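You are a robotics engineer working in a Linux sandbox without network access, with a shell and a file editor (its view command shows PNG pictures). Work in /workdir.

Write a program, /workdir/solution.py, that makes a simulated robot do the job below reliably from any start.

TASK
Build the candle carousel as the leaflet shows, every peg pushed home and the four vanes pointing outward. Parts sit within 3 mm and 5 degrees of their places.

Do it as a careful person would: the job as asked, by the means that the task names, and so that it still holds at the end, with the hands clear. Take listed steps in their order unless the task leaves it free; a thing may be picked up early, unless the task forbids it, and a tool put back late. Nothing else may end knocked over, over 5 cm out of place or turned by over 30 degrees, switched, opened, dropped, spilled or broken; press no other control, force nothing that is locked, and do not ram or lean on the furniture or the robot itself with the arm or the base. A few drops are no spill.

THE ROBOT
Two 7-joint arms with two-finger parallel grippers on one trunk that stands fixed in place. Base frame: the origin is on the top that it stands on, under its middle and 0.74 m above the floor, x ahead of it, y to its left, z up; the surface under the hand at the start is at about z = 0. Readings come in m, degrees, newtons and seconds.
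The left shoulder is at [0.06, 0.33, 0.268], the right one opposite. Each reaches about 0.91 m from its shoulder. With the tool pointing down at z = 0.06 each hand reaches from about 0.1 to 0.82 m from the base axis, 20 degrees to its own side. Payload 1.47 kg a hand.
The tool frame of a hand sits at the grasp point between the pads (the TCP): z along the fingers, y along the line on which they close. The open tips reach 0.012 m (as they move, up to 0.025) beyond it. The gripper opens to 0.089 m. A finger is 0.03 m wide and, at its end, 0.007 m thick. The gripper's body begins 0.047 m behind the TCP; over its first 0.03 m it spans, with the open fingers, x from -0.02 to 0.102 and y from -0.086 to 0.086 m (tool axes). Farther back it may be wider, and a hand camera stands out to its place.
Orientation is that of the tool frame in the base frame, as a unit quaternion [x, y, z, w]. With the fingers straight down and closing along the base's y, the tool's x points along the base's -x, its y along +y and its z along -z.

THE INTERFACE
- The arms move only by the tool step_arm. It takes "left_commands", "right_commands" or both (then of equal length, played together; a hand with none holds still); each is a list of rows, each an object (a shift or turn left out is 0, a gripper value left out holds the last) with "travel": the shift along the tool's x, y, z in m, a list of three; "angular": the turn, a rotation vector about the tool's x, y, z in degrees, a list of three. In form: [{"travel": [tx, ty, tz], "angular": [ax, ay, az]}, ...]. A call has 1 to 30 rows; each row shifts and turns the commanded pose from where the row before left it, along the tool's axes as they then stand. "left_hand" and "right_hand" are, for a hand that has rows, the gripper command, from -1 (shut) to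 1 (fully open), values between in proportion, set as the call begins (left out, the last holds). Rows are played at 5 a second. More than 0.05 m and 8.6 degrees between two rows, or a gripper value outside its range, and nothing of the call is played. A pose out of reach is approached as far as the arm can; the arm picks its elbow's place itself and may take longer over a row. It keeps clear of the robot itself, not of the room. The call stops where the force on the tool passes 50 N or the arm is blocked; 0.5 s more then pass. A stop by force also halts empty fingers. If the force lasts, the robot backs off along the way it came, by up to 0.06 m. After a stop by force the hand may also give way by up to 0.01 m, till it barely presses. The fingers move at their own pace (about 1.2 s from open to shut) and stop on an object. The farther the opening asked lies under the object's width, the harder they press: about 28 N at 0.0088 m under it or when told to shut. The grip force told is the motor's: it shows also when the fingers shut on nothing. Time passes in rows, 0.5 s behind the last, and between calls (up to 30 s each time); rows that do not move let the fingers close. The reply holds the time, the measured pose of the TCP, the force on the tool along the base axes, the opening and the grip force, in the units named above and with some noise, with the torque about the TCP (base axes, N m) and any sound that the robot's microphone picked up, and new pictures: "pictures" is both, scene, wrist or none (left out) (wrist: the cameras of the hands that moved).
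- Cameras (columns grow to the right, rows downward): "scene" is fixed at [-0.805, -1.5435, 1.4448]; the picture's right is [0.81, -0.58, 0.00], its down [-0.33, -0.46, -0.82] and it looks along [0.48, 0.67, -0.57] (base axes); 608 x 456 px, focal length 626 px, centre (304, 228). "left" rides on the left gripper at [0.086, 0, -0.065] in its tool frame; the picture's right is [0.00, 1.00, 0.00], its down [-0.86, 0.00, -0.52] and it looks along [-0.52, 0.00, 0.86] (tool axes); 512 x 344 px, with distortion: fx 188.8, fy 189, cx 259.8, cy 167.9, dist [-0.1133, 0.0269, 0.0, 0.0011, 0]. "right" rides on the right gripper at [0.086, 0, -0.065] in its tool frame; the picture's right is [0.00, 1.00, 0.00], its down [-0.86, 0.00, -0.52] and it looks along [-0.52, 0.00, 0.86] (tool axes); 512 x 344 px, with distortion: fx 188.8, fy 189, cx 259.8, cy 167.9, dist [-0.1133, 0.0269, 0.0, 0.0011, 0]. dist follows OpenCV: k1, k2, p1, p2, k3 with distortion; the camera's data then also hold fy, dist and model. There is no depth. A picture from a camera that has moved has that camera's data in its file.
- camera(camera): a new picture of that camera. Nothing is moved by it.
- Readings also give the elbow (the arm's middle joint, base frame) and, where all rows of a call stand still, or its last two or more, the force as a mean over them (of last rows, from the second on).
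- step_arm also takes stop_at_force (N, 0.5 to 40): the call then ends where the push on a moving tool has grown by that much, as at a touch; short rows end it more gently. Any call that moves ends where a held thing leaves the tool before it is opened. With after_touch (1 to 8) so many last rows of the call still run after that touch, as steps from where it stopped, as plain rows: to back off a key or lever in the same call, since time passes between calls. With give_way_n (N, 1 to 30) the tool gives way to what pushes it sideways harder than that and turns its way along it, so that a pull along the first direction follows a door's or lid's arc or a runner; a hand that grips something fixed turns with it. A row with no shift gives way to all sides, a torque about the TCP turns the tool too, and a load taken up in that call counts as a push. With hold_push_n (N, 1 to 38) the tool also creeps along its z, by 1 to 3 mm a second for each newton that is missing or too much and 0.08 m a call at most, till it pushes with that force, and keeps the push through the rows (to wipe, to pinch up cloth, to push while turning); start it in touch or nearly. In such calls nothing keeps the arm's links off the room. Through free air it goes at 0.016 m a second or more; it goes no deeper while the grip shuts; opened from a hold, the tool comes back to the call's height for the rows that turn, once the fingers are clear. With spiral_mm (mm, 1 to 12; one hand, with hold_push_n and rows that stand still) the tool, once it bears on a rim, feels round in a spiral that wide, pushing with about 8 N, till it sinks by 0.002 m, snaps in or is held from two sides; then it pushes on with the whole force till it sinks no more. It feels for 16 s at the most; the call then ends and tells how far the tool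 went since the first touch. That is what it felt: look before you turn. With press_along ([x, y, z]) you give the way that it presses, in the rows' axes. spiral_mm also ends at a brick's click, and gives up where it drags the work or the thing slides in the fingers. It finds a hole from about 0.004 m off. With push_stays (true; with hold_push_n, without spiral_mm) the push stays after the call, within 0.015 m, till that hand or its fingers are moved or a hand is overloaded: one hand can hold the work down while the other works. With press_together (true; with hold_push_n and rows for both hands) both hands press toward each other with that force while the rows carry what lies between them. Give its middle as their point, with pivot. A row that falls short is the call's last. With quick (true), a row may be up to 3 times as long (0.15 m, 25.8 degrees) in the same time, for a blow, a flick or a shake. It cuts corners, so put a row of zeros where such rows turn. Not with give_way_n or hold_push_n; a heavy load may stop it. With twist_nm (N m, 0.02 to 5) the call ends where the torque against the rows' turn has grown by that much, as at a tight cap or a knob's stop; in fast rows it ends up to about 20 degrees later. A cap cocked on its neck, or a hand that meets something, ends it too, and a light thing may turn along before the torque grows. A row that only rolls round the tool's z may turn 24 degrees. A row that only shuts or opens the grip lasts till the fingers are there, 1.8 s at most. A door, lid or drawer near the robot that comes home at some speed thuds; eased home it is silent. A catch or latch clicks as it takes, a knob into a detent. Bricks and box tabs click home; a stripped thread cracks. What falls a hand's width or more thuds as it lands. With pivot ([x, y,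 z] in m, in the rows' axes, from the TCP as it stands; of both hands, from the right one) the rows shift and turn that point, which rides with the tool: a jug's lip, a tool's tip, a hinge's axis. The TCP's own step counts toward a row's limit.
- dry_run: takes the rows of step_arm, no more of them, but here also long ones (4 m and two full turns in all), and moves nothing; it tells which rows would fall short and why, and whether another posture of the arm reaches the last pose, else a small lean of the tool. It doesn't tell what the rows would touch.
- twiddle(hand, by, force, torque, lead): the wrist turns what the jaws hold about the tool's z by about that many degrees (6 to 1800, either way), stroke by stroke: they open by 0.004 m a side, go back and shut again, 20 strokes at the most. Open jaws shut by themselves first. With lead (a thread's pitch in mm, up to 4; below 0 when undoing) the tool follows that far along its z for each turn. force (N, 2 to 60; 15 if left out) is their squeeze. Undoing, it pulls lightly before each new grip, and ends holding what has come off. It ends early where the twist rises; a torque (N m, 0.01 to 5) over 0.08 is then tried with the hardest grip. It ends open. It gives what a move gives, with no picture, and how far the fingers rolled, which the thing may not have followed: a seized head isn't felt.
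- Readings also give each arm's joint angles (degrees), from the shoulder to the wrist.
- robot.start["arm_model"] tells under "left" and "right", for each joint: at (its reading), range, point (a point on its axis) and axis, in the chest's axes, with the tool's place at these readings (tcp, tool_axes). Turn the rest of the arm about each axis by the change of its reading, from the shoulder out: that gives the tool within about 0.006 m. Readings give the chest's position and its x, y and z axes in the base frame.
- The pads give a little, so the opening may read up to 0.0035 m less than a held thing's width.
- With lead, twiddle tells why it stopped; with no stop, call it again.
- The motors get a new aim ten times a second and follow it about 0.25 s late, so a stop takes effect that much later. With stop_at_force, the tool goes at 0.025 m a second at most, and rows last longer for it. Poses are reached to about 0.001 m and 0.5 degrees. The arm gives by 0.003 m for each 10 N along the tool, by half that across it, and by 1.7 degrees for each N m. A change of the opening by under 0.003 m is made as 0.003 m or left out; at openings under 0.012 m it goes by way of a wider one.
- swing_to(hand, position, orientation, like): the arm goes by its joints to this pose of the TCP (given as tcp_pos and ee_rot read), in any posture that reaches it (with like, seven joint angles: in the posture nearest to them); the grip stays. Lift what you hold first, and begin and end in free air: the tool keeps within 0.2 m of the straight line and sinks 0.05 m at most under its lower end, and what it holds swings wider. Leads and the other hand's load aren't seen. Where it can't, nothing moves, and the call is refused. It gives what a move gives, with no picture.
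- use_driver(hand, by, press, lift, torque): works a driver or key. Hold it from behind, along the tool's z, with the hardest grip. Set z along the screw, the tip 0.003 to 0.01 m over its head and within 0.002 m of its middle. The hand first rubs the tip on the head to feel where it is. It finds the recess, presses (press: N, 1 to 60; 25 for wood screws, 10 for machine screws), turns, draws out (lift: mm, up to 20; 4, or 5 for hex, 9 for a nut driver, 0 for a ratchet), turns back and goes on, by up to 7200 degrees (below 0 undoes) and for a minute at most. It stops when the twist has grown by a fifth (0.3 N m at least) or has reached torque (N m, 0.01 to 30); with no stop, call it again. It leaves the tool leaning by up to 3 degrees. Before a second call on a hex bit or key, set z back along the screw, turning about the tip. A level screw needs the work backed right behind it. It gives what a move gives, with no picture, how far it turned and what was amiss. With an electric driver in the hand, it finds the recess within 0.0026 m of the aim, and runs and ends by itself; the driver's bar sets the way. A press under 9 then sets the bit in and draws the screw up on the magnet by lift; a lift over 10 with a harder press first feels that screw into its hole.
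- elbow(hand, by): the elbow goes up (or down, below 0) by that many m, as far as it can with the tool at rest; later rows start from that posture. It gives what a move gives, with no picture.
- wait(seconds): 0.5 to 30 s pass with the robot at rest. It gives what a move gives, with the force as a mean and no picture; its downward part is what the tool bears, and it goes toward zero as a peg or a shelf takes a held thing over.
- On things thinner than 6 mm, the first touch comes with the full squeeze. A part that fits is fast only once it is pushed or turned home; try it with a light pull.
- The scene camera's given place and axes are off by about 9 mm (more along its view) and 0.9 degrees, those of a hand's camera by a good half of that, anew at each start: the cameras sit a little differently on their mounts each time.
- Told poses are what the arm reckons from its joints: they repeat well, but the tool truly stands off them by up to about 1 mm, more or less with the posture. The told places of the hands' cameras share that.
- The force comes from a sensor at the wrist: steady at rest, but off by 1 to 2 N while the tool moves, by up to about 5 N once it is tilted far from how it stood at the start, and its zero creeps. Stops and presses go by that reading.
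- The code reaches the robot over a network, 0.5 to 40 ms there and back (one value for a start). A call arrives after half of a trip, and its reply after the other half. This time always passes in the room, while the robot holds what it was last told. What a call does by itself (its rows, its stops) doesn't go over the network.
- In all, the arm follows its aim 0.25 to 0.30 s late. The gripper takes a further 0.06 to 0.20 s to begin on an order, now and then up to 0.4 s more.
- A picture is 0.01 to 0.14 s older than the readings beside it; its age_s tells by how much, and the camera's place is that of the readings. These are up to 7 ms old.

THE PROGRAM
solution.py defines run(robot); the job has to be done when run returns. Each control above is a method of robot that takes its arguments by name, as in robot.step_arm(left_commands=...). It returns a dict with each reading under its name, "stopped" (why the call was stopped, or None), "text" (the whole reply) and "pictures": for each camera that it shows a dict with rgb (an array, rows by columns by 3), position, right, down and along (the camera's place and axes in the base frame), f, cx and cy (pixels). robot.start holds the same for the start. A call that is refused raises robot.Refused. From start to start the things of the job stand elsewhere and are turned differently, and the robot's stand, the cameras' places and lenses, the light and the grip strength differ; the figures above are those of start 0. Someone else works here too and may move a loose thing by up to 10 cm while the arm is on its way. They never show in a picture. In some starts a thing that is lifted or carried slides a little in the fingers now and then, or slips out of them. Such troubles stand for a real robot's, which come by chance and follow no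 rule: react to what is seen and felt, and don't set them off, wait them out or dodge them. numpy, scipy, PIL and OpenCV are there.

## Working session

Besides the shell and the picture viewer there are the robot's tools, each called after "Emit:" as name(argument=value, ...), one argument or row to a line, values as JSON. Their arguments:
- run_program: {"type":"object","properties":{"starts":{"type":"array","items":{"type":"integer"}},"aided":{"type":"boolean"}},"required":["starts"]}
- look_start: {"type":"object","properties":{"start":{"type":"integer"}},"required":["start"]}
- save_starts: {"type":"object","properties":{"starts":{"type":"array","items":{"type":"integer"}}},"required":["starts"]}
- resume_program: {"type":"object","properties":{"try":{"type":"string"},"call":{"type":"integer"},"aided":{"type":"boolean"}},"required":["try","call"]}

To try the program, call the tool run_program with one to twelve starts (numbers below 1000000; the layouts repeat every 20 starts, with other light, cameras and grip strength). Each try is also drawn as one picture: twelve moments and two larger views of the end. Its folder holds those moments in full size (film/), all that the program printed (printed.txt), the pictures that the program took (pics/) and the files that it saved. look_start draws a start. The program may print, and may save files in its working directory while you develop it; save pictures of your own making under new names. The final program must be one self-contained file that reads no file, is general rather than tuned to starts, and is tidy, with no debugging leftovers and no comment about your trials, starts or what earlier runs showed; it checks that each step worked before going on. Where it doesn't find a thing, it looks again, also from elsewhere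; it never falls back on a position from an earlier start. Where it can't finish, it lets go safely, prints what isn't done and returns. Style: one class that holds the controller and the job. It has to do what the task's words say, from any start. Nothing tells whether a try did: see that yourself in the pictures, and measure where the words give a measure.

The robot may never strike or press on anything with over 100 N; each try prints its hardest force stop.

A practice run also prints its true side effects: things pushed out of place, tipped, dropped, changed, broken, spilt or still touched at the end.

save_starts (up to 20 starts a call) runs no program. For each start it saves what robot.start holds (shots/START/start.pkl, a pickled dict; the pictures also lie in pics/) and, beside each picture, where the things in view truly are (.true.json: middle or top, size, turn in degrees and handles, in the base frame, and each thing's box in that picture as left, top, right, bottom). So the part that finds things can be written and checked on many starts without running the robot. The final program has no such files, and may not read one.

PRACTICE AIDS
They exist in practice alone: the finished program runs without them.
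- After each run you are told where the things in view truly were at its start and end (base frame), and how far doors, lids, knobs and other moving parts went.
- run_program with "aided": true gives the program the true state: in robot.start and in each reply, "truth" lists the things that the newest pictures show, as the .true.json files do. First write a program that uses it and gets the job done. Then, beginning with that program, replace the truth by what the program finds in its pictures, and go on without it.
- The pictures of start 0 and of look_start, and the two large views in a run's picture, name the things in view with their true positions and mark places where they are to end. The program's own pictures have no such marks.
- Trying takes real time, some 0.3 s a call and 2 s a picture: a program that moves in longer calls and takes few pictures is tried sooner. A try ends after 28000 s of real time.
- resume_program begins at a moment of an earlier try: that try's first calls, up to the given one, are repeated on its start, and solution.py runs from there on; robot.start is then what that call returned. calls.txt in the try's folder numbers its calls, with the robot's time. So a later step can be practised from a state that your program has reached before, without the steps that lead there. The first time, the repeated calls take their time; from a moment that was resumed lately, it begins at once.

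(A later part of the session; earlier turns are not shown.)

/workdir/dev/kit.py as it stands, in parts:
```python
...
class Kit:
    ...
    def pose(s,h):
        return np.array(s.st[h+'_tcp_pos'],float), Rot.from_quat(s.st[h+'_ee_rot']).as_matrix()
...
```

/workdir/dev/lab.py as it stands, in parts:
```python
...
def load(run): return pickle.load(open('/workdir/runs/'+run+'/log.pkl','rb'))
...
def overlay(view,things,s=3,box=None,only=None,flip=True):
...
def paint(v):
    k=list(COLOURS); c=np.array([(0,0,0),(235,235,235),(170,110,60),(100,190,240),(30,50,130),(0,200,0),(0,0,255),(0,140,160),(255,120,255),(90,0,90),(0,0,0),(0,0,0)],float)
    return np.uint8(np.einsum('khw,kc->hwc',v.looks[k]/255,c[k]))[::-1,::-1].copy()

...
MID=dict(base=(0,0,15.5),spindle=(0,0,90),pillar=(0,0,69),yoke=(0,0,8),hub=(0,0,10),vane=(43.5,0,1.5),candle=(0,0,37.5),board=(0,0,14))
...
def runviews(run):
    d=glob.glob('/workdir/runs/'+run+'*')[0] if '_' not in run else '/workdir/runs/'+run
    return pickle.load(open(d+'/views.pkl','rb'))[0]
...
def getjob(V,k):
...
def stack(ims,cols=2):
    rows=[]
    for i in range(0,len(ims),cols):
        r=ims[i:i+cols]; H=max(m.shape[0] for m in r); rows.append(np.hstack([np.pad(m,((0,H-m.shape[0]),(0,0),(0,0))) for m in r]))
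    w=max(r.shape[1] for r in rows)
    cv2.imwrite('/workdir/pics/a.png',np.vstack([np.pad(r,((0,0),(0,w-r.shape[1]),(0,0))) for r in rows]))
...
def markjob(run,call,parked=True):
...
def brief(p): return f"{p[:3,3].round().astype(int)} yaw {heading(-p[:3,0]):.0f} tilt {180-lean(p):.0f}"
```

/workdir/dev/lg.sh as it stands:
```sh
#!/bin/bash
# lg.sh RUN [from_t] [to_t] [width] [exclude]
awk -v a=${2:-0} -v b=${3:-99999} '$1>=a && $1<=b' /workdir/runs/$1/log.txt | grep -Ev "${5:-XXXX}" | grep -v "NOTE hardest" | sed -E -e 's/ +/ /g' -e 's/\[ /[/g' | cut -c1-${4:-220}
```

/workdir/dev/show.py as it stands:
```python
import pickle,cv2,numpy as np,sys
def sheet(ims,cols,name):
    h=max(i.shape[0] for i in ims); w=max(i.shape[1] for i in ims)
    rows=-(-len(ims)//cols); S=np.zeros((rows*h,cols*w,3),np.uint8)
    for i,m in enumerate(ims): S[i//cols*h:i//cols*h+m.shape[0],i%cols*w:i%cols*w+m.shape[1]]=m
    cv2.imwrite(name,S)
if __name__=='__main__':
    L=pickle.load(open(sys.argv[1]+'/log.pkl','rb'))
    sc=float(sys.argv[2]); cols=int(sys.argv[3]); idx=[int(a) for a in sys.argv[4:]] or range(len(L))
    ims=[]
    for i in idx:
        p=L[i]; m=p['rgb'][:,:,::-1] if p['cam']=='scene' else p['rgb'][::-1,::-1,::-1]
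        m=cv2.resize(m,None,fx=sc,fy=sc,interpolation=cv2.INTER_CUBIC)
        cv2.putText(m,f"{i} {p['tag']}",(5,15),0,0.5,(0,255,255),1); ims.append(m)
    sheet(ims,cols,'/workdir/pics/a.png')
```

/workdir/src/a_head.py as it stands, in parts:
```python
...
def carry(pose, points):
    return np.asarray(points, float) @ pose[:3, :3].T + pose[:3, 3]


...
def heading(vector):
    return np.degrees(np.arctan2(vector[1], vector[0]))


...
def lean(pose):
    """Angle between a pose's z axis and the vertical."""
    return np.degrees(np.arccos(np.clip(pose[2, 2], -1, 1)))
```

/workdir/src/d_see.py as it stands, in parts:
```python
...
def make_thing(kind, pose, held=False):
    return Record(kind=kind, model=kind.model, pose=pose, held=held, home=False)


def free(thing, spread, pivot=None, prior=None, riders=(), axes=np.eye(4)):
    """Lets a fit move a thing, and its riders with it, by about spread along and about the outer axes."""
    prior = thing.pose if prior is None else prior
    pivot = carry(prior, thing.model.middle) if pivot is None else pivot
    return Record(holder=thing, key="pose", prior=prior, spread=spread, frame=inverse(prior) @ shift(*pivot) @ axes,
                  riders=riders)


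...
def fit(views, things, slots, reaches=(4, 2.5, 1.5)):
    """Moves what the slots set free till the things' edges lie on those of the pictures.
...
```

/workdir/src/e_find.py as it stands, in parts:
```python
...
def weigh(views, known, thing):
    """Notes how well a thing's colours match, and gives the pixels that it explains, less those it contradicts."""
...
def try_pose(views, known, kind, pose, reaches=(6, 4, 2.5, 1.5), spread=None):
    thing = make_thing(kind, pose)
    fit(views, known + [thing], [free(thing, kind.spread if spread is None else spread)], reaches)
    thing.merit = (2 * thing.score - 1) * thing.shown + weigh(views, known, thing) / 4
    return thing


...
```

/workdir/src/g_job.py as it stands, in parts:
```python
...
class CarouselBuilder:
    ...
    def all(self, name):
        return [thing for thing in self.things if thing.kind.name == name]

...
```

View /workdir/pics/a.png

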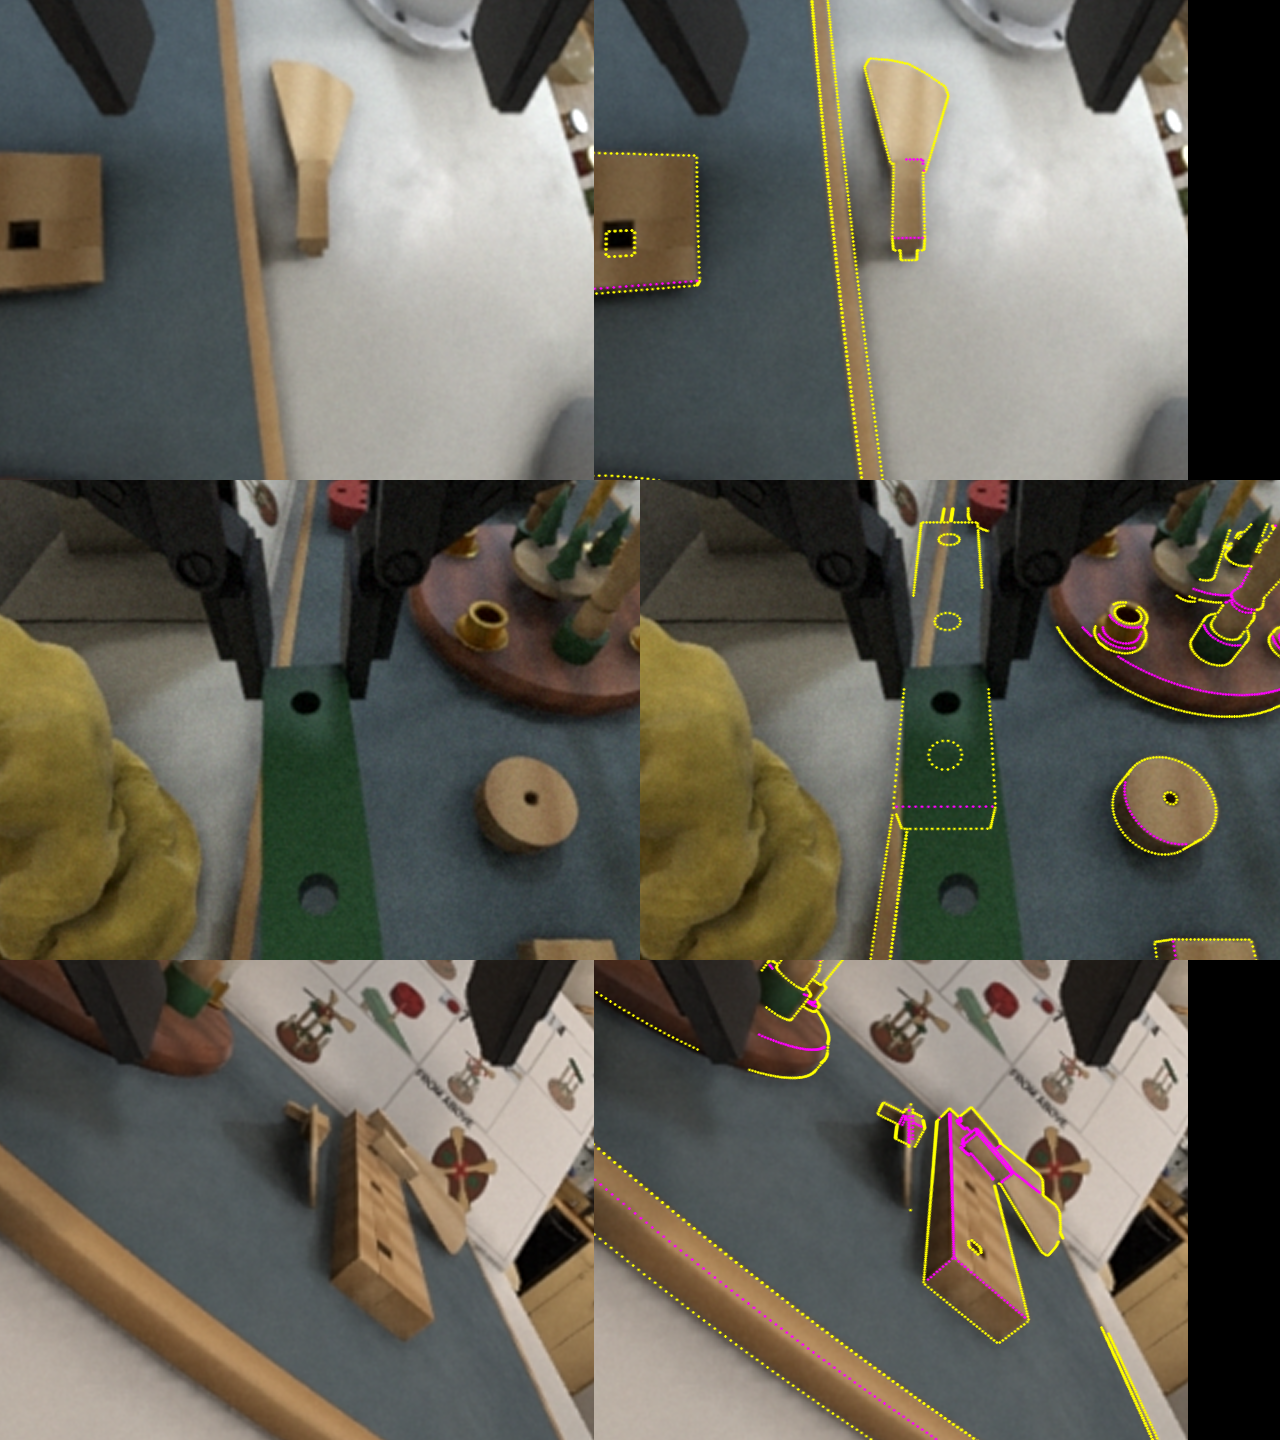

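```bash
cd /workdir/dev && timeout 100 python3 - <<'E'
from lab import *
ims=[]
V=runviews('021_start212'); j,h,v=getjob(V,20); box=(100,20,420,300); s=1.7
ims+= [overlay(v,[],s,box),overlay(v,j.things,s,box)]
t=j.all('yoke')[0]; o=[x for x in j.things if x is not t]
r=try_pose([v],o,t.kind,t.pose,(8,5,3,2,1.5),t.kind.near); print(r.score,r.colour,r.shown,[(x['centre'],x['yaw']) for x in V[20]['truth'] if 'yoke' in x['name']],t.pose[:3,3])
for f in ('09_927s','10_1098s'):
    m=cv2.imread('../runs/021_start202/film/'+f+'.png'); print(m.shape); ims.append(cv2.resize(m[100:400,100:520],None,fx=1.5,fy=1.5))
stack(ims)
V=runviews('021_start202')
for k,d in enumerate(V):
    if d['hand']==0 and k>50: print(k,d['call'],brief(d['tool']),end='; ')
E
grep -n "" ../runs/021_start202/calls.txt | sed -n 655,662p | cut -c1-200; ls ../runs/021_start202 ../runs/021_start202/pics | head -20
```

```text
0.6846385019936677 0.795168254523206 185.16229883645047 [([0.465, 0.134, 0.02], 94.0)] [465.16 133.49  12.55]
(400, 640, 3)
(400, 640, 3)
60 659 [ 162 -151   79] yaw 154 tilt 48; 61 666 [247 106 271] yaw 45 tilt 15; 62 669 [253 196 270] yaw 135 tilt 15; 63 671 [325  62 269] yaw -145 tilt 15; 64 673 [252 197 270] yaw -70 tilt 15; 69 691 [296 169 270] yaw -0 tilt 15; 70 694 [300  66 271] yaw 90 tilt 15; 71 696 [262 199 270] yaw -180 tilt 15; 72 698 [330 164 270] yaw -90 tilt 15; 77 728 [ 162 -153   78] yaw 154 tilt 48; 78 735 [247 106 271] yaw 45 tilt 15; 79 737 [253 196 270] yaw 135 tilt 15; 80 739 [325  62 269] yaw -145 tilt 15; 81 741 [252 197 270] yaw -70 tilt 15; 86 760 [295 170 270] yaw -0 tilt 15; 87 762 [300  66 270] yaw 90 tilt 15; 88 765 [263 200 269] yaw -180 tilt 15; 89 767 [330 163 269] yaw -90 tilt 15; 655:655 909.5 s step_arm
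656:656 913.0 s step_arm
657:657 916.6 s step_arm
658:658 918.4 s step_arm
659:659 919.1 s step_arm
660:660 921.3 s step_arm
661:661 923.4 s step_arm
662:662 927.2 s step_arm
../runs/021_start202:
calls.txt
film
film.png
log.txt
pics
printed.txt
solution.py
views.pkl

../runs/021_start202/pics:
000_left.json
000_left.png
000_right.json
000_right.png
000_scene.json
000_scene.png
007_left.json
007_left.png
010_left.json
```

View /workdir/pics/a.png

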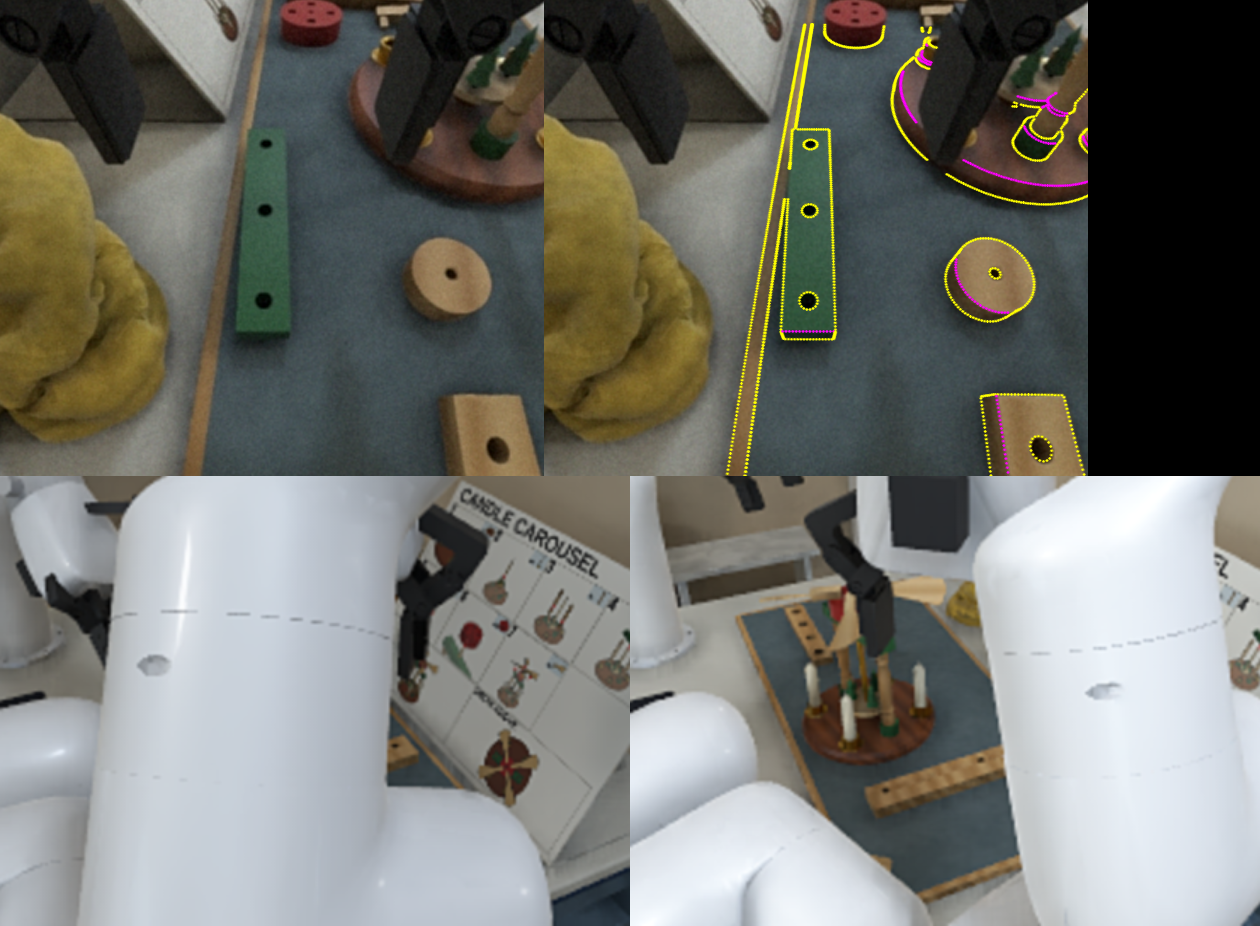

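```bash
cd /workdir/dev && cat q6.py sim.py s4.py; timeout 200 python3 - <<'E'
from lab import *
j=markjob('021_start202',644)
for t in j.things:
    if not t.home or t.kind.name=='hub': print(t.kind.name,t.pose[:3,3],carry(t.pose,MID[t.kind.name]),heading(t.pose[:3,0]),lean(t.pose))
V=runviews('021_start202'); j,h,v=getjob(V,60); j2,h2,v2=getjob(V,66)
stack([overlay(v,[],1.25),overlay(v2,j2.things,1.25)])
s=pickle.load(open(glob.glob('/workdir/shots/*/start.pkl')[0],'rb')); print(s['arm_model']['left'])
E
```

```text
from lab import *
import lab
for k in map(int,sys.argv[1:]):
    j=CarouselBuilder.__new__(CarouselBuilder); j.note=lambda r:None; CarouselBuilder.__init__(j,FakeRobot())
    for h in j.hands: h.roll=0; h.opening=89; h.pose=h.told=shift(230, 440 * h.side, 390) @ turn("z", 130 * h.side) @ DOWN
    j.things=[unsnap(x) for x in pickle.load(open(f'/tmp/dead{k}.pkl','rb'))]
    kind=KINDS[j.undone()[0]]
    for t in [t for t in j.all(kind.name) if not t.home]:
      names=['stand','beyond']+[x.kind.name for x in j.things if x is not t]+['self']
      print(k,t.pose[:3,3].round(),'axis',t.pose[:3,0],'up',t.pose[:3,2],'seat',[heading(s.pose[:3,0]).round() for s in j.free_seats(kind)])
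      floor = carry(t.pose, t.model.points)[:, 2].min(); rows=[]
      for g,poses in grasp_options(t,kind.grasps,floor-5):
        for pose in poses[poses[:,2,2]<-.35]:
          tips,body=hand_points(max(g.width+8,13)); way=withdrawal(pose)
          r=[(n,round(room([o],way,tips),1),round(room([o],way,body),1)) for n,o in zip(names,j.obstacles(but=t)+[(t.model,t.pose)])]
          o=Record(pose=pose,grasp=g); c=grasp_cost(j.obstacles(but=t),t.model,t.pose,o); s=''
          if c is not None:
              L=make_thing(kind,inverse(g.pose),True); tk=g.handovers and j.plan_taking_over(j.hands[1],L,g,but=t); s='c %.0f take %s strain %.0f %.0f route %s'%(c,tk and round(tk.cost),*[strain(h,pose[None])[0] for h in j.hands],[j.route(h,backed(pose),j.obstacles(),o.opening) is not None for h in j.hands])
          rows.append((-min(min(a-1,b-4) for n,a,b in r),f"{brief(pose)} {g.site.round()} {[(n,float(a),float(b)) for n,a,b in r if a<1 or b<6]} {s}"))
      for r in sorted(rows)[:7]: print('  ',r[1])
# planning only: the whole job from stored first surveys
from lab import *
import lab
S=pickle.load(open('states.pkl','rb')); verbose='-v' in sys.argv
def tl(p): return '%.0f'%(180-lean(p))
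for k in [int(a) for a in sys.argv[1:] if a[0]!='-'] or sorted(S):
    j=CarouselBuilder.__new__(CarouselBuilder); j.note=lambda r:None; CarouselBuilder.__init__(j,FakeRobot())
    j.things=[unsnap(x) for x in S[k]]; out=[]; t0=time.process_time()
    if '-vanes' in sys.argv:
        for n in ORDER[:-1]:
            for t in j.all(n): t.pose=j.free_seats(t.kind)[0].pose; t.home=True
    def move(h,pose): h.pose=h.told=pose
    def play(h,poses,rest=1,**kw):
        if len(poses): move(h,poses[-1])
    j.play=play
    for h in j.hands: h.roll=0; h.opening=89; move(h,shift(230, 440 * h.side, 390) @ turn("z", 130 * h.side) @ DOWN)
    try:
      while j.undone():
        kind=KINDS[j.undone()[0]]
        for h in j.hands: j.park(h)
        p=j.plan_pick(kind)
        if p is None: out.append('NO PLAN '+kind.name); pickle.dump([dict(kind=t.kind.name,pose=t.pose,held=False,home=t.home) for t in j.things],open(f'/tmp/dead{k}.pkl','wb')); break
        h=p.hand; s=f"{kind.name[:2]}{h.name[0].upper()}{tl(p.pose)}"
        if verbose: print(kind.name,h.name,brief(p.pose),p.grasp.site,p.opening,'%.1f'%p.cost)
        h.opening=p.opening; j.travel(h,backed(p.pose))
        j.things=[t for t in j.things if t is not p.thing]; h.load=make_thing(kind,inverse(p.pose)@p.thing.pose,True); h.grasp=p.grasp; h.opening=p.grasp.width
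        move(h,shift(z=60)@p.pose)
        while h.grasp.handovers:
            j.prospects={}; tk=j.plan_taking_over(h,h.load,h.grasp); m=tk and j.plan_meeting(h,tk)
            if not m: raise RuntimeError(s+' NO MEETING')
            j.travel(h,m.pose); g=h; h=j.other(g); h.opening=tk.opening; j.travel(h,backed(m.pose@tk.pose)); move(h,m.pose@tk.pose)
            h.load=make_thing(kind,inverse(tk.pose)@g.load.pose,True); h.grasp=tk.grasp; h.opening=h.grasp.width; g.load=None; move(g,backed(g.pose)); j.park(g); s+='[x%.0f]>H%.0f'%(g.grasp.site[0],m.cost)
        st=j.plan_seating(h,h.load,h.grasp)
        if not st: out.append(s+' NO SEAT'); break
        if verbose: print('   seat',brief(st.pose),'%.1f'%st.cost)
        j.travel(h,shift(z=kind.entry+kind.hover)@st.pose@shift(y=kind.aside))
        t=make_thing(kind,st.pose@h.load.pose); t.home=True; j.things.append(t); h.load=None; move(h,backed(st.pose)); h.opening=89 if crowding(j.obstacles(h),[h.pose],89,6) is not None else 25
        out.append(s+'/%s:%.0f'%(tl(st.pose),p.cost))
    except RuntimeError as e: out.append(repr(e))
    print(k,' '.join(out),'cpu %.0f'%(time.process_time()-t0),flush=True)
# store first surveys as states
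from s3 import *
out=pickle.load(open('states.pkl','rb')) if os.path.exists('states.pkl') else {}
for run in sys.argv[1:]:
    k=int(run.split('start')[1])%20
    j,views,TR=survey_views(run); j.find_board_and_base(views); j.find_parts(views)
    out[k]=[dict(kind=t.kind.name,pose=t.pose,held=False,home=t.home) for t in j.things]; print(k,len(out[k]),flush=True)
    pickle.dump(out,open('states.pkl','wb'))
board [340.91  24.99   0.  ] [340.9   24.98  14.  ] 0.061248266904071015 0.010001672444299076
base [293.94 -14.12  12.75] [293.95 -14.13  28.25] -77.17880437509058 0.0692876903786543
vane [ 165.03 -199.93   13.25] [ 194.26 -232.17   12.43] -48.66923003878254 26.350664789529787
hub [294.47 -14.58 183.7 ] [294.58 -14.67 193.7 ] 59.56348564153425 0.8001132450118763
{'at': [60.93, -23.84, -22.15, 116.33, -8.8, 85.95, -138.89], 'range': [[-175.0, 175.0], [-116.0, 118.0], [-175.0, 175.0], [-3.0, 181.0], [-175.0, 175.0], [-95.0, 178.0], [-175.0, 175.0]], 'point': [[0.06, 0.33, 0.0], [0.06, 0.33, 0.0], [0.0025, 0.4335, 0.268], [0.0414, 0.4043, 0.2877], [0.3106, 0.1849, 0.3401], [0.3106, 0.1849, 0.3401], [0.3679, 0.1349, 0.2431]], 'axis': [[0.0, 0.0, -1.0], [0.874, 0.4859, 0.0], [0.1964, -0.3533, -0.9147], [0.6419, 0.7515, -0.1524], [-0.7514, 0.6561, 0.0702], [0.6577, 0.7532, 0.0003], [-0.0005, 0.0001, 1.0]], 'slides': [False, False, False, False, False, False, False], 'tcp': [0.3679, 0.1349, 0.0933], 'tool_axes': [[-1.0, 0.0003, -0.0005], [0.0003, 1.0, -0.0001], [0.0005, -0.0001, -1.0]]}
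```

View /workdir/pics/a.png

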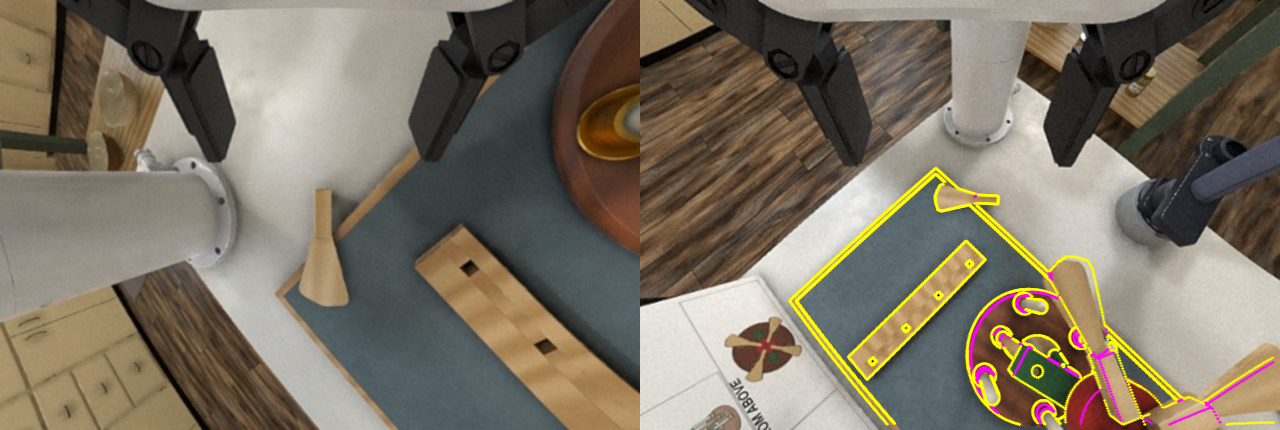

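```bash
cd /workdir/dev && timeout 250 python3 - <<'E'
from lab import *
j=markjob('021_start202',644)
pickle.dump([dict(kind=t.kind.name,pose=t.pose,held=False,home=t.home) for t in j.things],open('/tmp/dead2.pkl','wb'))
E
sed -i 's/sorted(rows)\[:7\]/sorted(rows)[:14]/' q6.py; timeout 250 python3 q6.py 2 | cut -c1-230; grep " dry " ../runs/021_start202/log.txt | awk '$1>899 && $1<1000' | cut -c1-200 | head -5
```

```text
2 [ 165. -200.   13.] axis [ 0.66 -0.75 -0.05] up [0.36 0.26 0.9 ] seat [np.float64(60.0)]
   [ 176 -193   40] yaw 154 tilt 48 [11.  0.  6.] [('board', 0.9, 7.7)] c 17 take None strain 6 6 route [True, True]
   [ 181 -198   41] yaw -56 tilt 31 [11.  0.  6.] [('board', 0.8, 8.9), ('vane', 30.0, 5.1)] 
   [ 181 -198   41] yaw 124 tilt 31 [11.  0.  6.] [('board', 0.8, 8.9)] 
   [ 174 -192   37] yaw -35 tilt 37 [11.  0.  6.] [('board', 0.2, 10.9), ('vane', 30.0, 3.1)] 
   [ 174 -192   37] yaw 145 tilt 37 [11.  0.  6.] [('board', 0.2, 10.9), ('vane', 30.0, 3.1)] 
   [ 169 -190   34] yaw 154 tilt 48 [11.  0.  6.] [('stand', 0.0, 13.7), ('board', 1.6, 5.8)] 
   [ 186 -203   41] yaw -63 tilt 41 [11.  0.  6.] [('board', -0.6, 4.7)] 
   [ 186 -203   41] yaw 117 tilt 41 [11.  0.  6.] [('board', -0.6, 4.7)] 
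   [ 174 -194   35] yaw -35 tilt 37 [11.  0.  6.] [('stand', 0.9, 18.2), ('board', -0.7, 8.9), ('vane', 30.0, 3.6)] 
   [ 174 -194   35] yaw 145 tilt 37 [11.  0.  6.] [('stand', 0.9, 20.8), ('board', -0.7, 8.9), ('vane', 30.0, 3.6)] 
   [ 189 -208   39] yaw -74 tilt 53 [11.  0.  6.] [('board', -0.8, 3.9)] 
   [ 166 -187   33] yaw -35 tilt 37 [11.  0.  6.] [('stand', -1.1, 11.3), ('board', 0.8, 7.4)] 
   [ 166 -187   33] yaw 145 tilt 37 [11.  0.  6.] [('stand', -1.1, 18.8), ('board', 0.8, 7.4), ('vane', 30.0, 4.3)] 
   [ 170 -191   32] yaw 154 tilt 48 [11.  0.  6.] [('stand', -1.6, 12.0), ('board', -0.1, 4.7)] 
 905.3  67.6   plan ('left', '[ 176 -193   40] yaw 154 tilt 48', 'site', [11.0, 0.0, 6.0], 'w', 12, 20, 'ho', 2, 'cost 78.9') dry 83
 994.1  80.5   plan None dry 83
```

```bash
cd /workdir && for s in 201 214; do grep -B3 -E "!!" runs/021_start$s/log.txt | grep -v HOME | sed -E 's/ +/ /g' | cut -c1-200; echo; done; cat runs/021_start204/log.txt | tail -3; grep -h " load " runs/021_*/log.txt | sed -E 's/.*load ([a-z]+).* sc ([0-9.]+) n ([0-9]+) c ([0-9.]+).*/\1 \2 \3 \4/' | python3 -c "
import sys,numpy as np,collections
D=collections.defaultdict(list)
for l in sys.stdin:
    a=l.split(); D[a[0]].append(list(map(float,a[1:])))
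for k,v in D.items(): print(k,len(v),np.percentile(v,[0,5,50],axis=0).T.round(2).tolist())"
```

```text
 254.6 30.3 look 20 left [397 164 101] yaw 90 tilt 2
 263.3 30.5 took w 24.0 F [-0.4 -0.3 -0.1]
 266.4 30.5 NOTE stopped in row 5 (left hand): the held thing left the tool; the commanded pose is now the measured one
 266.4 30.5 !! pick RuntimeError('the left hand was stopped: stopped in row 5 (left hand): the held thing left the tool; the commanded pose is now the measured one')
--
 728.4 73.6 load hub [401 -65 83] yaw 7 tilt 0.3 err [-1.4 1.1 1.3] true 8/0.0 sc 0.86 n 242 c 0.89 moved [0.1 0.5 0.3 0.1 0.1 0.0]
 728.4 73.7 seat [238 -38 210] yaw -163 tilt 15 cost 1.5
 737.1 73.7 look 52 right [236 -40 272] yaw -163 tilt 15
 737.1 74.5 !! sight_load RuntimeError('the hub is not seen in the fingers')
--
 774.5 80.3 load hub [ 301 -339 374] yaw -84 tilt 14.6 err [0.6 0.7 2.6] true -84/15.0 sc 0.87 n 245 c 0.92 moved [ 0.2 -0.0 -0.2 -0.0 -0.1 0.0]
 774.5 80.3 seat [238 -38 209] yaw -163 tilt 15 cost 1.3
 779.7 80.4 look 58 right [237 -38 273] yaw -163 tilt 15
 779.7 81.1 !! sight_load RuntimeError('the hub is not seen in the fingers')
--
1070.7 103.0 plan ('right', '[ 379 -422 79] yaw 16 tilt 42', 'site', [72.0, -10.0, 1.0], 'w', 1.6, 19.6, 'ho', 1, 'cost 38.9') dry 101
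1086.8 103.1 look 78 right [ 387 -460 124] yaw 15 tilt 42
1086.8 103.4 unconvincing vane [ 402 -393 61] yaw -162 tilt 164.2 err [ 228.7 -145.1 36.8] true 111/77.0 sc 0.23 n 94 c 0.40
1086.8 103.4 !! take RuntimeError('the vane is not where it was')

 713.3 68.3 look 44 right [ 290 -204 96] yaw 178 tilt 42
 713.3 68.7 unconvincing vane [ 261 -139 24] yaw -12 tilt 76.2 err [-2.3 -1.0 -0.4] true -12/77.0 sc 0.57 n 102 c 0.54
 713.3 68.7 unconvincing vane [ 261 -139 23] yaw -12 tilt 76.2 err [-2.4 -0.9 -0.5] true -12/77.0 sc 0.56 n 106 c 0.54
 713.3 68.7 !! take RuntimeError('the vane is not where it was')

  40.8   0.8   look 5 right [302 -68 270] yaw -90 tilt 15
  45.2   0.9   look 6 right [ 264 -202  270] yaw -180 tilt 15
  49.6   0.9   look 7 right [ 332 -166  270] yaw 90 tilt 15
spindle 20 [[0.74, 0.77, 0.8], [193.0, 193.95, 200.5], [0.78, 0.8, 0.82]]
pillar 40 [[0.55, 0.65, 0.72], [77.0, 84.75, 107.5], [0.7, 0.71, 0.88]]
yoke 20 [[0.61, 0.78, 0.87], [130.0, 134.75, 177.5], [0.61, 0.83, 0.96]]
candle 85 [[0.55, 0.6, 0.78], [38.0, 40.0, 48.0], [0.68, 0.7, 0.78]]
hub 24 [[0.73, 0.75, 0.88], [241.0, 242.45, 273.5], [0.8, 0.82, 0.93]]
vane 95 [[0.47, 0.54, 0.69], [9.0, 16.0, 37.0], [0.74, 0.86, 0.93]]
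```

```bash
cd /workdir/dev && timeout 100 python3 - <<'E'
from lab import *
ims=[]
V=runviews('021_start201')
for k,box in ((52,(100,60,420,300)),(78,(0,0,512,344))):
    j,h,v=getjob(V,k); L=[h.load] if h.load else []
    s=min(640/(box[2]-box[0]),480/(box[3]-box[1]))
    ims+= [overlay(v,[],s,box),overlay(v,j.things+L,s,box)]
    if L:
        t=make_thing(L[0].kind,L[0].pose,True); fit([v],j.things+[t],[free(t,(.5,.5,.5,.5,.5,.5))]); weigh([v],j.things,t); print(t.score,t.colour,t.shown)
        ims+=[cv2.resize(paint(v),None,fx=1.25,fy=1.25)]*2
stack(ims)
E
bash lg.sh 021_start201 1000 1075 200 "HOME|mounts" | tail -22;  bash lg.sh 021_start201 266 330 200 "HOME|mounts|candle|vane|look" | head -8
```

```text
0.3801365414940754 0.48683604466587754 244.47979250700752
1001.6 98.8 plan ('right', '[395 -224 59] yaw -90 tilt 7', 'site', [11.0, 0.0, 6.0], 'w', 12, 30, 'ho', 0, 'cost 12.0') dry 91
1010.9 98.9 look 74 right [395 -229 120] yaw -90 tilt 7
1022.2 99.4 took w 12.0 F [0.0 -0.3 0.5]
1025.6 99.4 == deliver right call 683
1026.3 99.4 look 75 right [395 -224 119] yaw -90 tilt 7
1026.3 99.6 load vane [395 -252 89] yaw -91 tilt 6.5 err [-0.3 -0.3 1.5] true -90/6.0 sc 0.73 n 37 c 0.89 moved [-0.0 0.1 -0.4 -0.0 -0.4 0.3]
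1026.3 99.7 seat [258 -54 233] yaw -29 tilt 1 cost 3.8
1032.9 99.8 look 76 right [257 -54 259] yaw -29 tilt 0
1032.9 100.1 load vane [285 -69 232] yaw -29 tilt 0.6 err [-1.1 0.7 1.4] true -29/3.0 sc 0.65 n 42 c 0.93 moved [-0.1 -0.2 -0.1 0.1 0.1 -0.2]
1032.9 100.6 sight base [233 -38 29] yaw 107 tilt 0.2 err [-0.8 0.7 0.5] true 107/0.0 sc 0.67 n 135 c 0.79 ; spindle [233 -39 119] yaw -121 tilt 0.5 err [-1.4 0.4 1.0] true -119/0.0 sc 0.78 n 34 c 0.8
1057.8 100.7 feed True [4:0.0,0.1] (-0.1,0.0,14.9|-0.2,-0.1,1.8) [2:0.6,-0.1] (1.1,-0.2,1.2|-0.0,0.0,1.4) (1.2,-0.3,1.2|-0.1,0.0,2.9) (1.4,-0.8,1.1|-0.1,-0.1,4.5) (1.8,-1.1,1.4|-0.1,-0.1,2.8)
1064.0 100.7 look 77 right [259 -53 293] yaw -29 tilt 1
1064.0 101.3 sight base [233 -38 28] yaw 107 tilt 0.2 err [-0.6 0.6 0.3] true 107/0.0 sc 0.64 n 137 c 0.79 ; spindle [233 -38 119] yaw -121 tilt 0.3 err [-1.1 1.5 0.8] true -118/0.0 sc 0.77 n 29 c 0.8
1064.0 101.4 seated vane [287 -70 202] yaw -30 tilt 3.4 err [0.6 -0.1 -0.6] true -29/3.0 sc 0.79 n 103 c 0.93
1064.0 101.4 == pick vane call 714
1070.7 103.0 plan ('right', '[379 -422 79] yaw 16 tilt 42', 'site', [72.0, -10.0, 1.0], 'w', 1.6, 19.6, 'ho', 1, 'cost 38.9') dry 101
 266.4 30.5 NOTE stopped in row 5 (left hand): the held thing left the tool; the commanded pose is now the measured one
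 266.4 30.5 !! pick RuntimeError('the left hand was stopped: stopped in row 5 (left hand): the held thing left the tool; the commanded pose is now the measured one')
 269.9 30.5 survey
 315.3 41.3 board [290 -25 14] yaw -0 tilt 0.0 err [-0.4 0.2 0.0] true -90/0.0 sc 0.81 n 6106 c -1.00 
 315.3 41.3 base [233 -39 28] yaw 107 tilt 0.2 err [-0.6 0.2 0.5] true 107/0.0 sc 0.70 n 2482 c 0.85 
 315.3 41.3 hub [402 -67 23] yaw 7 tilt 0.7 err [-0.4 -0.3 1.2] true 7/0.0 sc 0.85 n 544 c 0.94 
 315.3 41.3 yoke [395 166 21] yaw -89 tilt 0.3 err [-0.1 0.0 0.9] true -89/0.0 sc 0.83 n 540 c 0.94 
 315.3 41.3 == pick yoke call 190
```

View /workdir/pics/a.png

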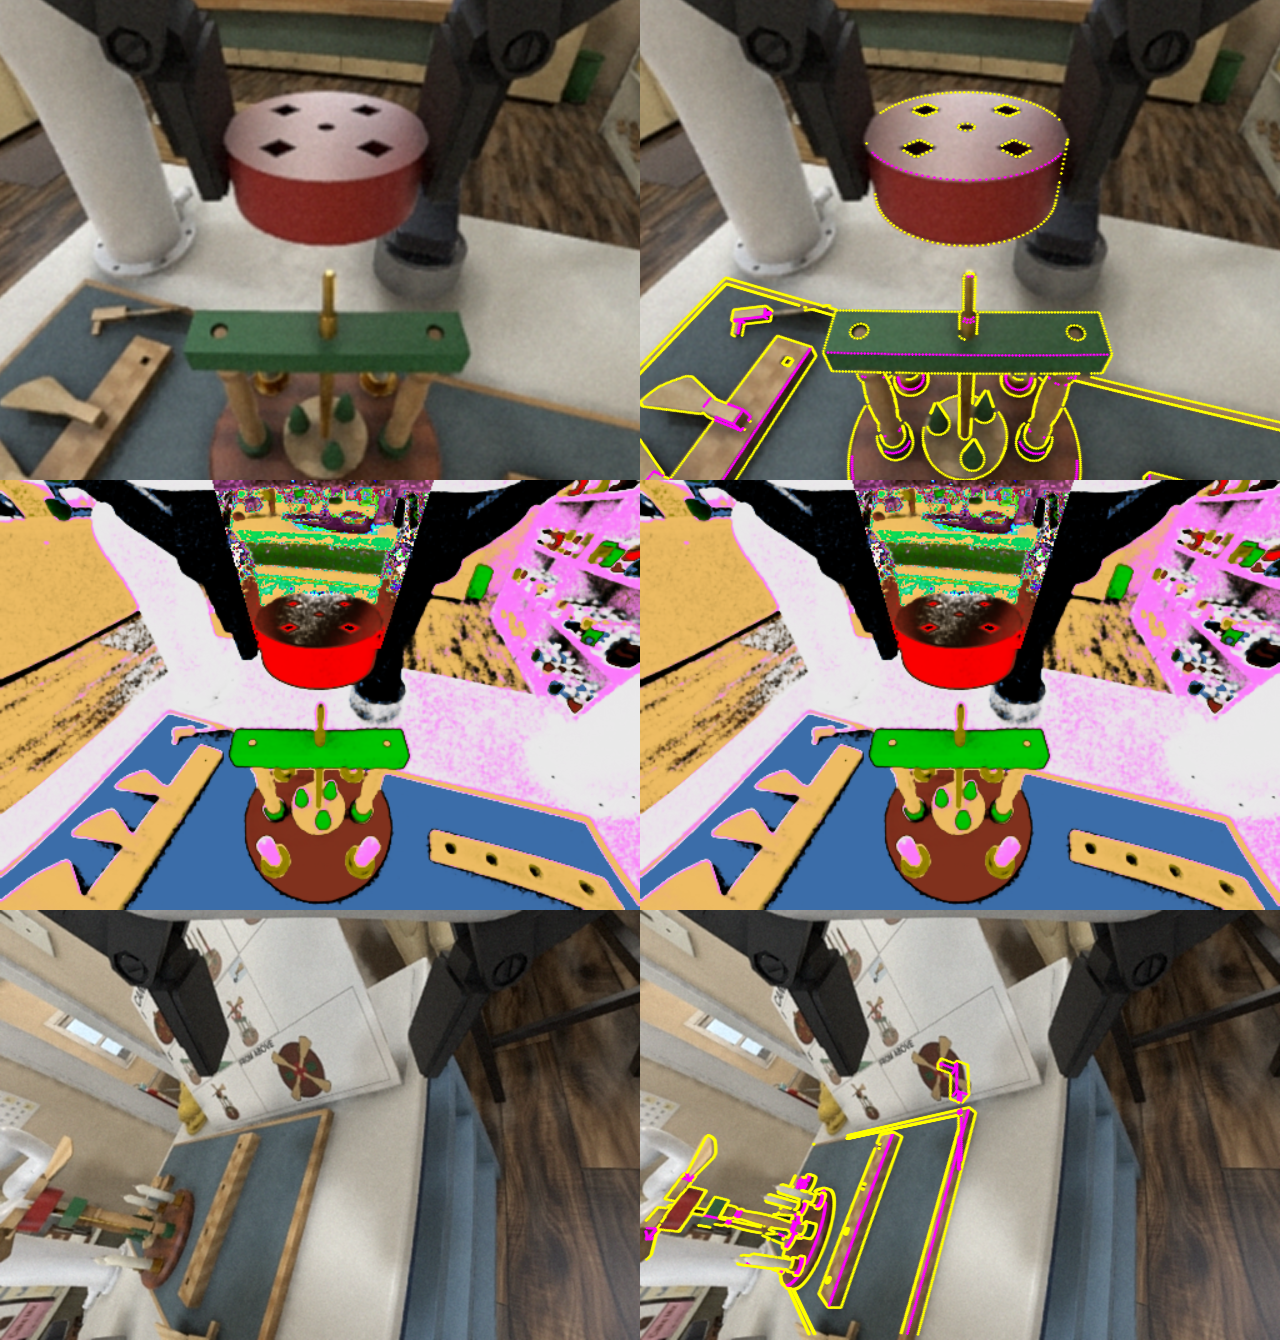

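```bash
cd /workdir && sed -n 1,181p src/b_model.py; cat dev/s3.py
```

```text
# ------------------------------------------------------------------ models

UNKNOWN, TABLE, FELT, WOOD, BROWN, GREEN, RED, BRASS, WAX, HOLE, STEEL, HAND = range(12)
SPACING = 1.5


def turned(profile, stuff, at=(0, 0)):
    """Cones about an upright axis through the (radius, height) pairs of a profile."""
    return [Record(cone=(*at, z0, z1, r0, r1), stuff=stuff)
            for (r0, z0), (r1, z1) in zip(profile, profile[1:]) if z1 > z0]


def disc(radius, low, high, stuff, at=(0, 0)):
    return turned([(radius, low), (radius, high)], stuff, at)


def block(xs, ys, zs, stuff):
    return [Record(corners=np.array(list(itertools.product(xs, ys, zs)), float), stuff=stuff)]


def round_hole(radius, z, at=(0, 0)):
    return disc(radius, z - 0.03, z + 0.03, HOLE, at)


def square_hole(half, z, at):
    return block((at[0] - half, at[0] + half), (at[1] - half, at[1] + half), (z - 0.03, z + 0.03), HOLE)


def faces_and_edges(corners):
    hull = ConvexHull(corners)
    edges = {tuple(sorted(np.delete(face, k)))
             for i, face in enumerate(hull.simplices) for k, j in enumerate(hull.neighbors[i])
             if hull.equations[i, :3] @ hull.equations[j, :3] < 0.9999}
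    return np.unique(hull.equations.round(6), axis=0), sorted(edges)


def model(*groups):
    """Joins solids into a model with samples along all lines that can show as edges."""
    solids = [solid for group in groups for solid in group]
    cones = [solid for solid in solids if hasattr(solid, "cone")]
    flats = [solid for solid in solids if hasattr(solid, "corners")]
    points, tangents, flanks, planes, balls, rims = [], [], [], [], [], set()

    def stations(length):
        count = max(1, round(length / SPACING))
        return (np.arange(count) + 0.5) / count

    for solid in cones:
        x, y, z0, z1, r0, r1 = solid.cone
        balls.append([x, y, (z0 + z1) / 2, np.hypot(max(r0, r1), (z1 - z0) / 2)])
        thin = int(z1 - z0 < 0.1)
        for radius, z in ((r0, z0), (r1, z1))[thin:]:
            if radius > 1 and (x, y, radius, z) not in rims:
                rims.add((x, y, radius, z))
                angle = 2 * np.pi * stations(2 * np.pi * radius)
                cos, sin = np.cos(angle), np.sin(angle)
                points.append(np.c_[x + radius * cos, y + radius * sin, z + 0 * cos])
                tangents.append(np.c_[-sin, cos, 0 * cos])
        if not thin:
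            flanks += [(x, y, z0 + s * (z1 - z0), r0 + s * (r1 - r0), (r1 - r0) / (z1 - z0))
                       for s in stations(z1 - z0)]
    for solid in flats:
        faces, edges = faces_and_edges(solid.corners)
        planes.append(faces)
        middle = solid.corners.mean(0)
        balls.append([*middle, np.linalg.norm(solid.corners - middle, axis=1).max()])
        for a, b in (solid.corners[list(edge)] for edge in edges):
            if np.linalg.norm(b - a) > 1:
                along = stations(np.linalg.norm(b - a))[:, None]
                points.append(a + along * (b - a))
                tangents.append(unit(b - a) + 0 * along)
    points = np.vstack(points)
    middle = (points.min(0) + points.max(0)) / 2
    return Record(cones=[solid.cone for solid in cones], planes=planes, balls=np.array(balls),
                  stuff=[solid.stuff for solid in cones + flats], points=points,
                  tangents=np.vstack(tangents), flanks=np.array(flanks).reshape(-1, 5), middle=middle,
                  half=points.max(0) - middle, radius=np.linalg.norm(points - middle, axis=1).max() + 2)


def hit_cone(cone, eye, rays):
    """Depths at which rays enter a cone, and the normals there."""
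    x, y, z0, z1, r0, r1 = cone
    slope = (r1 - r0) / (z1 - z0)
    ex, ey, radius = eye[0] - x, eye[1] - y, r0 + slope * (eye[2] - z0)
    a = rays[:, 0] ** 2 + rays[:, 1] ** 2 - (slope * rays[:, 2]) ** 2
    b = ex * rays[:, 0] + ey * rays[:, 1] - slope * radius * rays[:, 2]
    with np.errstate(all="ignore"):
        side = (-b - np.sqrt(b * b - a * (ex * ex + ey * ey - radius * radius))) / a
        height = eye[2] + side * rays[:, 2]
        side = np.where((height >= z0) & (height <= z1) & (side > 0), side, np.inf)
        down = rays[:, 2] < 0
        cap = (np.where(down, z1, z0) - eye[2]) / rays[:, 2]
        on_cap = np.hypot(ex + cap * rays[:, 0], ey + cap * rays[:, 1]) <= np.where(down, r1, r0)
        cap = np.where(on_cap & (cap > 0), cap, np.inf)
    depth = np.minimum(side, cap)
    reach = np.where(np.isfinite(depth), depth, 0)[:, None]
    normal = unit(np.c_[unit([ex, ey] + reach * rays[:, :2]), np.full(len(rays), -slope)])
    normal[cap < side] = np.outer(np.where(down, 1, -1), [0, 0, 1])[cap < side]
    return depth, normal


def hit_planes(planes, eye, rays):
    """Depths at which rays enter a convex solid with flat faces, and the normals there."""
    rate = rays @ planes[:, :3].T
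    rate[np.abs(rate) < 1e-12] = 1e-12
    depth = -(planes[:, :3] @ eye + planes[:, 3]) / rate
    entry = np.where(rate < 0, depth, -np.inf)
    near, far = entry.max(1), np.where(rate > 0, depth, np.inf).min(1)
    return np.where((near <= far) & (near > 0), near, np.inf), planes[entry.argmax(1), :3]


def cast(placed, rays):
    """What rays from a camera meet first; placed holds (model, pose in the camera's frame)."""
    hit = Record(depth=np.full(len(rays), np.inf), owner=np.full(len(rays), -1),
                 stuff=np.full(len(rays), UNKNOWN), normal=np.zeros((len(rays), 3)))

    def through(ball, radius, directions):
        return np.flatnonzero(directions @ ball > np.sqrt(ball @ ball - radius ** 2)
                              if ball @ ball > radius ** 2 else np.ones(len(directions), bool))

    for owner, (shape, pose) in enumerate(placed):
        close = through(carry(pose, shape.middle), shape.radius, rays)
        if not len(close):
            continue
        eye, local = inverse(pose)[:3, 3], rays[close] @ pose[:3, :3]
        for k, solid in enumerate(shape.cones + shape.planes):
            some = through(shape.balls[k, :3] - eye, shape.balls[k, 3], local)
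            if len(some):
                depth, normal = (hit_cone if k < len(shape.cones) else hit_planes)(solid, eye, local[some])
                first = depth < hit.depth[close[some]]
                index = close[some[first]]
                hit.depth[index], hit.owner[index], hit.stuff[index] = depth[first], owner, shape.stuff[k]
                hit.normal[index] = normal[first] @ pose[:3, :3].T
    return hit


def outline(shape, eye):
    """Edge samples of a model with the outlines that its cones show to an eye."""
    x, y, z, radius, slope = shape.flanks.T
    away = np.hypot(eye[0] - x, eye[1] - y)
    cos = (radius + slope * (eye[2] - z)) / np.maximum(away, 1e-6)
    seen = np.abs(cos) < 1
    points, tangents = [shape.points], [shape.tangents]
    for side in (-1, 1):
        angle = np.arctan2(eye[1] - y, eye[0] - x) + side * np.arccos(np.clip(cos, -1, 1))
        points.append(np.c_[x + radius * np.cos(angle), y + radius * np.sin(angle), z][seen])
        tangents.append(unit(np.c_[slope * np.cos(angle), slope * np.sin(angle), 1 + 0 * z])[seen])
    return np.vstack(points), np.vstack(tangents)




def clearance(shape, pose, points, limit=30.0):
    """Distances, up to a limit, from points to a model; below zero inside it.  Holes count as filled."""
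    local = carry(inverse(pose), points)
    result = np.full(len(local), limit)
    close = np.flatnonzero((np.abs(local - shape.middle) < shape.half + limit).all(1))
    if len(close):
        local = local[close]
        gaps = [result[close]] + [(local @ faces[:, :3].T + faces[:, 3]).max(1) for faces in shape.planes]
        if shape.cones:
            x, y, z0, z1, r0, r1 = np.array(shape.cones).T[..., None]
            z = local[:, 2]
            aside = np.hypot(local[:, 0] - x, local[:, 1] - y) - r0 - (r1 - r0) * np.clip((z - z0) / (z1 - z0), 0, 1)
            beyond = np.maximum(z0 - z, z - z1)
            gaps.append(np.where((aside > 0) & (beyond > 0), np.hypot(aside, beyond), np.maximum(aside, beyond)).min(0))
        result[close] = np.min(gaps, axis=0)
    return result


def skin(shape, eyes, count):
    """Points of a model's surface as seen from several eyes, with their normals and stuffs."""
    random, found = np.random.default_rng(0), []
    for eye in eyes:
        aims = random.uniform(shape.points.min(0), shape.points.max(0), (4 * count, 3))
        rays = unit(aims - eye)
        hit = cast([(shape, shift(*-eye))], rays)
        met = hit.owner == 0
        found.append(np.c_[eye + hit.depth[met, None] * rays[met], hit.normal[met], hit.stuff[met]])
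    found = random.permutation(np.vstack(found))[:count]
    return found[:, :3], found[:, 3:6], found[:, 6].astype(int)
# the job's first survey, offline
from lab import *
import lab
def survey_views(run):
    j=CarouselBuilder.__new__(CarouselBuilder); j.note=lambda r:None; CarouselBuilder.__init__(j,Record(start=None)); views=[]
    if os.path.exists(f'/workdir/runs/{run}/log.pkl'):
        L=load(run)[:8]
        for p in L:
            T=shift(*1000*np.array(p['position'])); T[:3,:3]=np.array([p['right'],p['down'],p['along']]).T
            v=make_view(p['rgb'],(p['f'],p['fy'],p['cx'],p['cy'],*p['dist']),rigid(T)@inverse(MOUNT),j.hands[p['cam']=='right'],89); v.rgb=p['rgb']; views.append(v)
    else:
        L=runviews(run)[:8]
        for d in L:
            rgb=cv2.imdecode(d['png'],1); v=make_view(rgb,d['lens'],d['tool'],j.hands[d['hand']],d['opening']); v.rgb=rgb; views.append(v)
    return j,views,[x for d in L for x in d['truth'] or [] if 'centre' in x]
if __name__=='__main__':
  verbose=sys.argv[1]=='-v'
  for run in sys.argv[1+verbose:]:
    j,views,TR=survey_views(run); t0=time.time()
    j.find_board_and_base(views); t1=time.time()
    if verbose:
        _tp=lab.try_pose
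        def tp(*a,**k):
            t=_tp(*a,**k); print('%.1f'%(time.time()-t1),'g',heading(a[3][:3,0]).round(),lean(a[3]).round(),versus(t,TR),'c %.2f m %.0f'%(t.colour,t.merit)); return t
        lab.try_pose=tp
    j.find_parts(views)
    print('==',run,'t %.0f %.0f'%(t1-t0,time.time()-t1),'missing',[n for n in ORDER if j.missing(KINDS[n])],'min sc %.2f c %.2f'%(min(t.score for t in j.things),min(t.colour for t in j.things[1:])),flush=True)
    for t in j.things[1:]:
        c=carry(t.pose,MID[t.kind.name]); e=min([np.linalg.norm(c-1000*np.array(x['centre'])) for x in TR if NAMES.get(x['name'])==t.kind.name] or [99])
        if e>3.5 or t.score<.55 or t.kind.name=='vane' and lean(t.pose)>5: print('   ',versus(t,TR),'c %.2f'%t.colour,flush=True)
```

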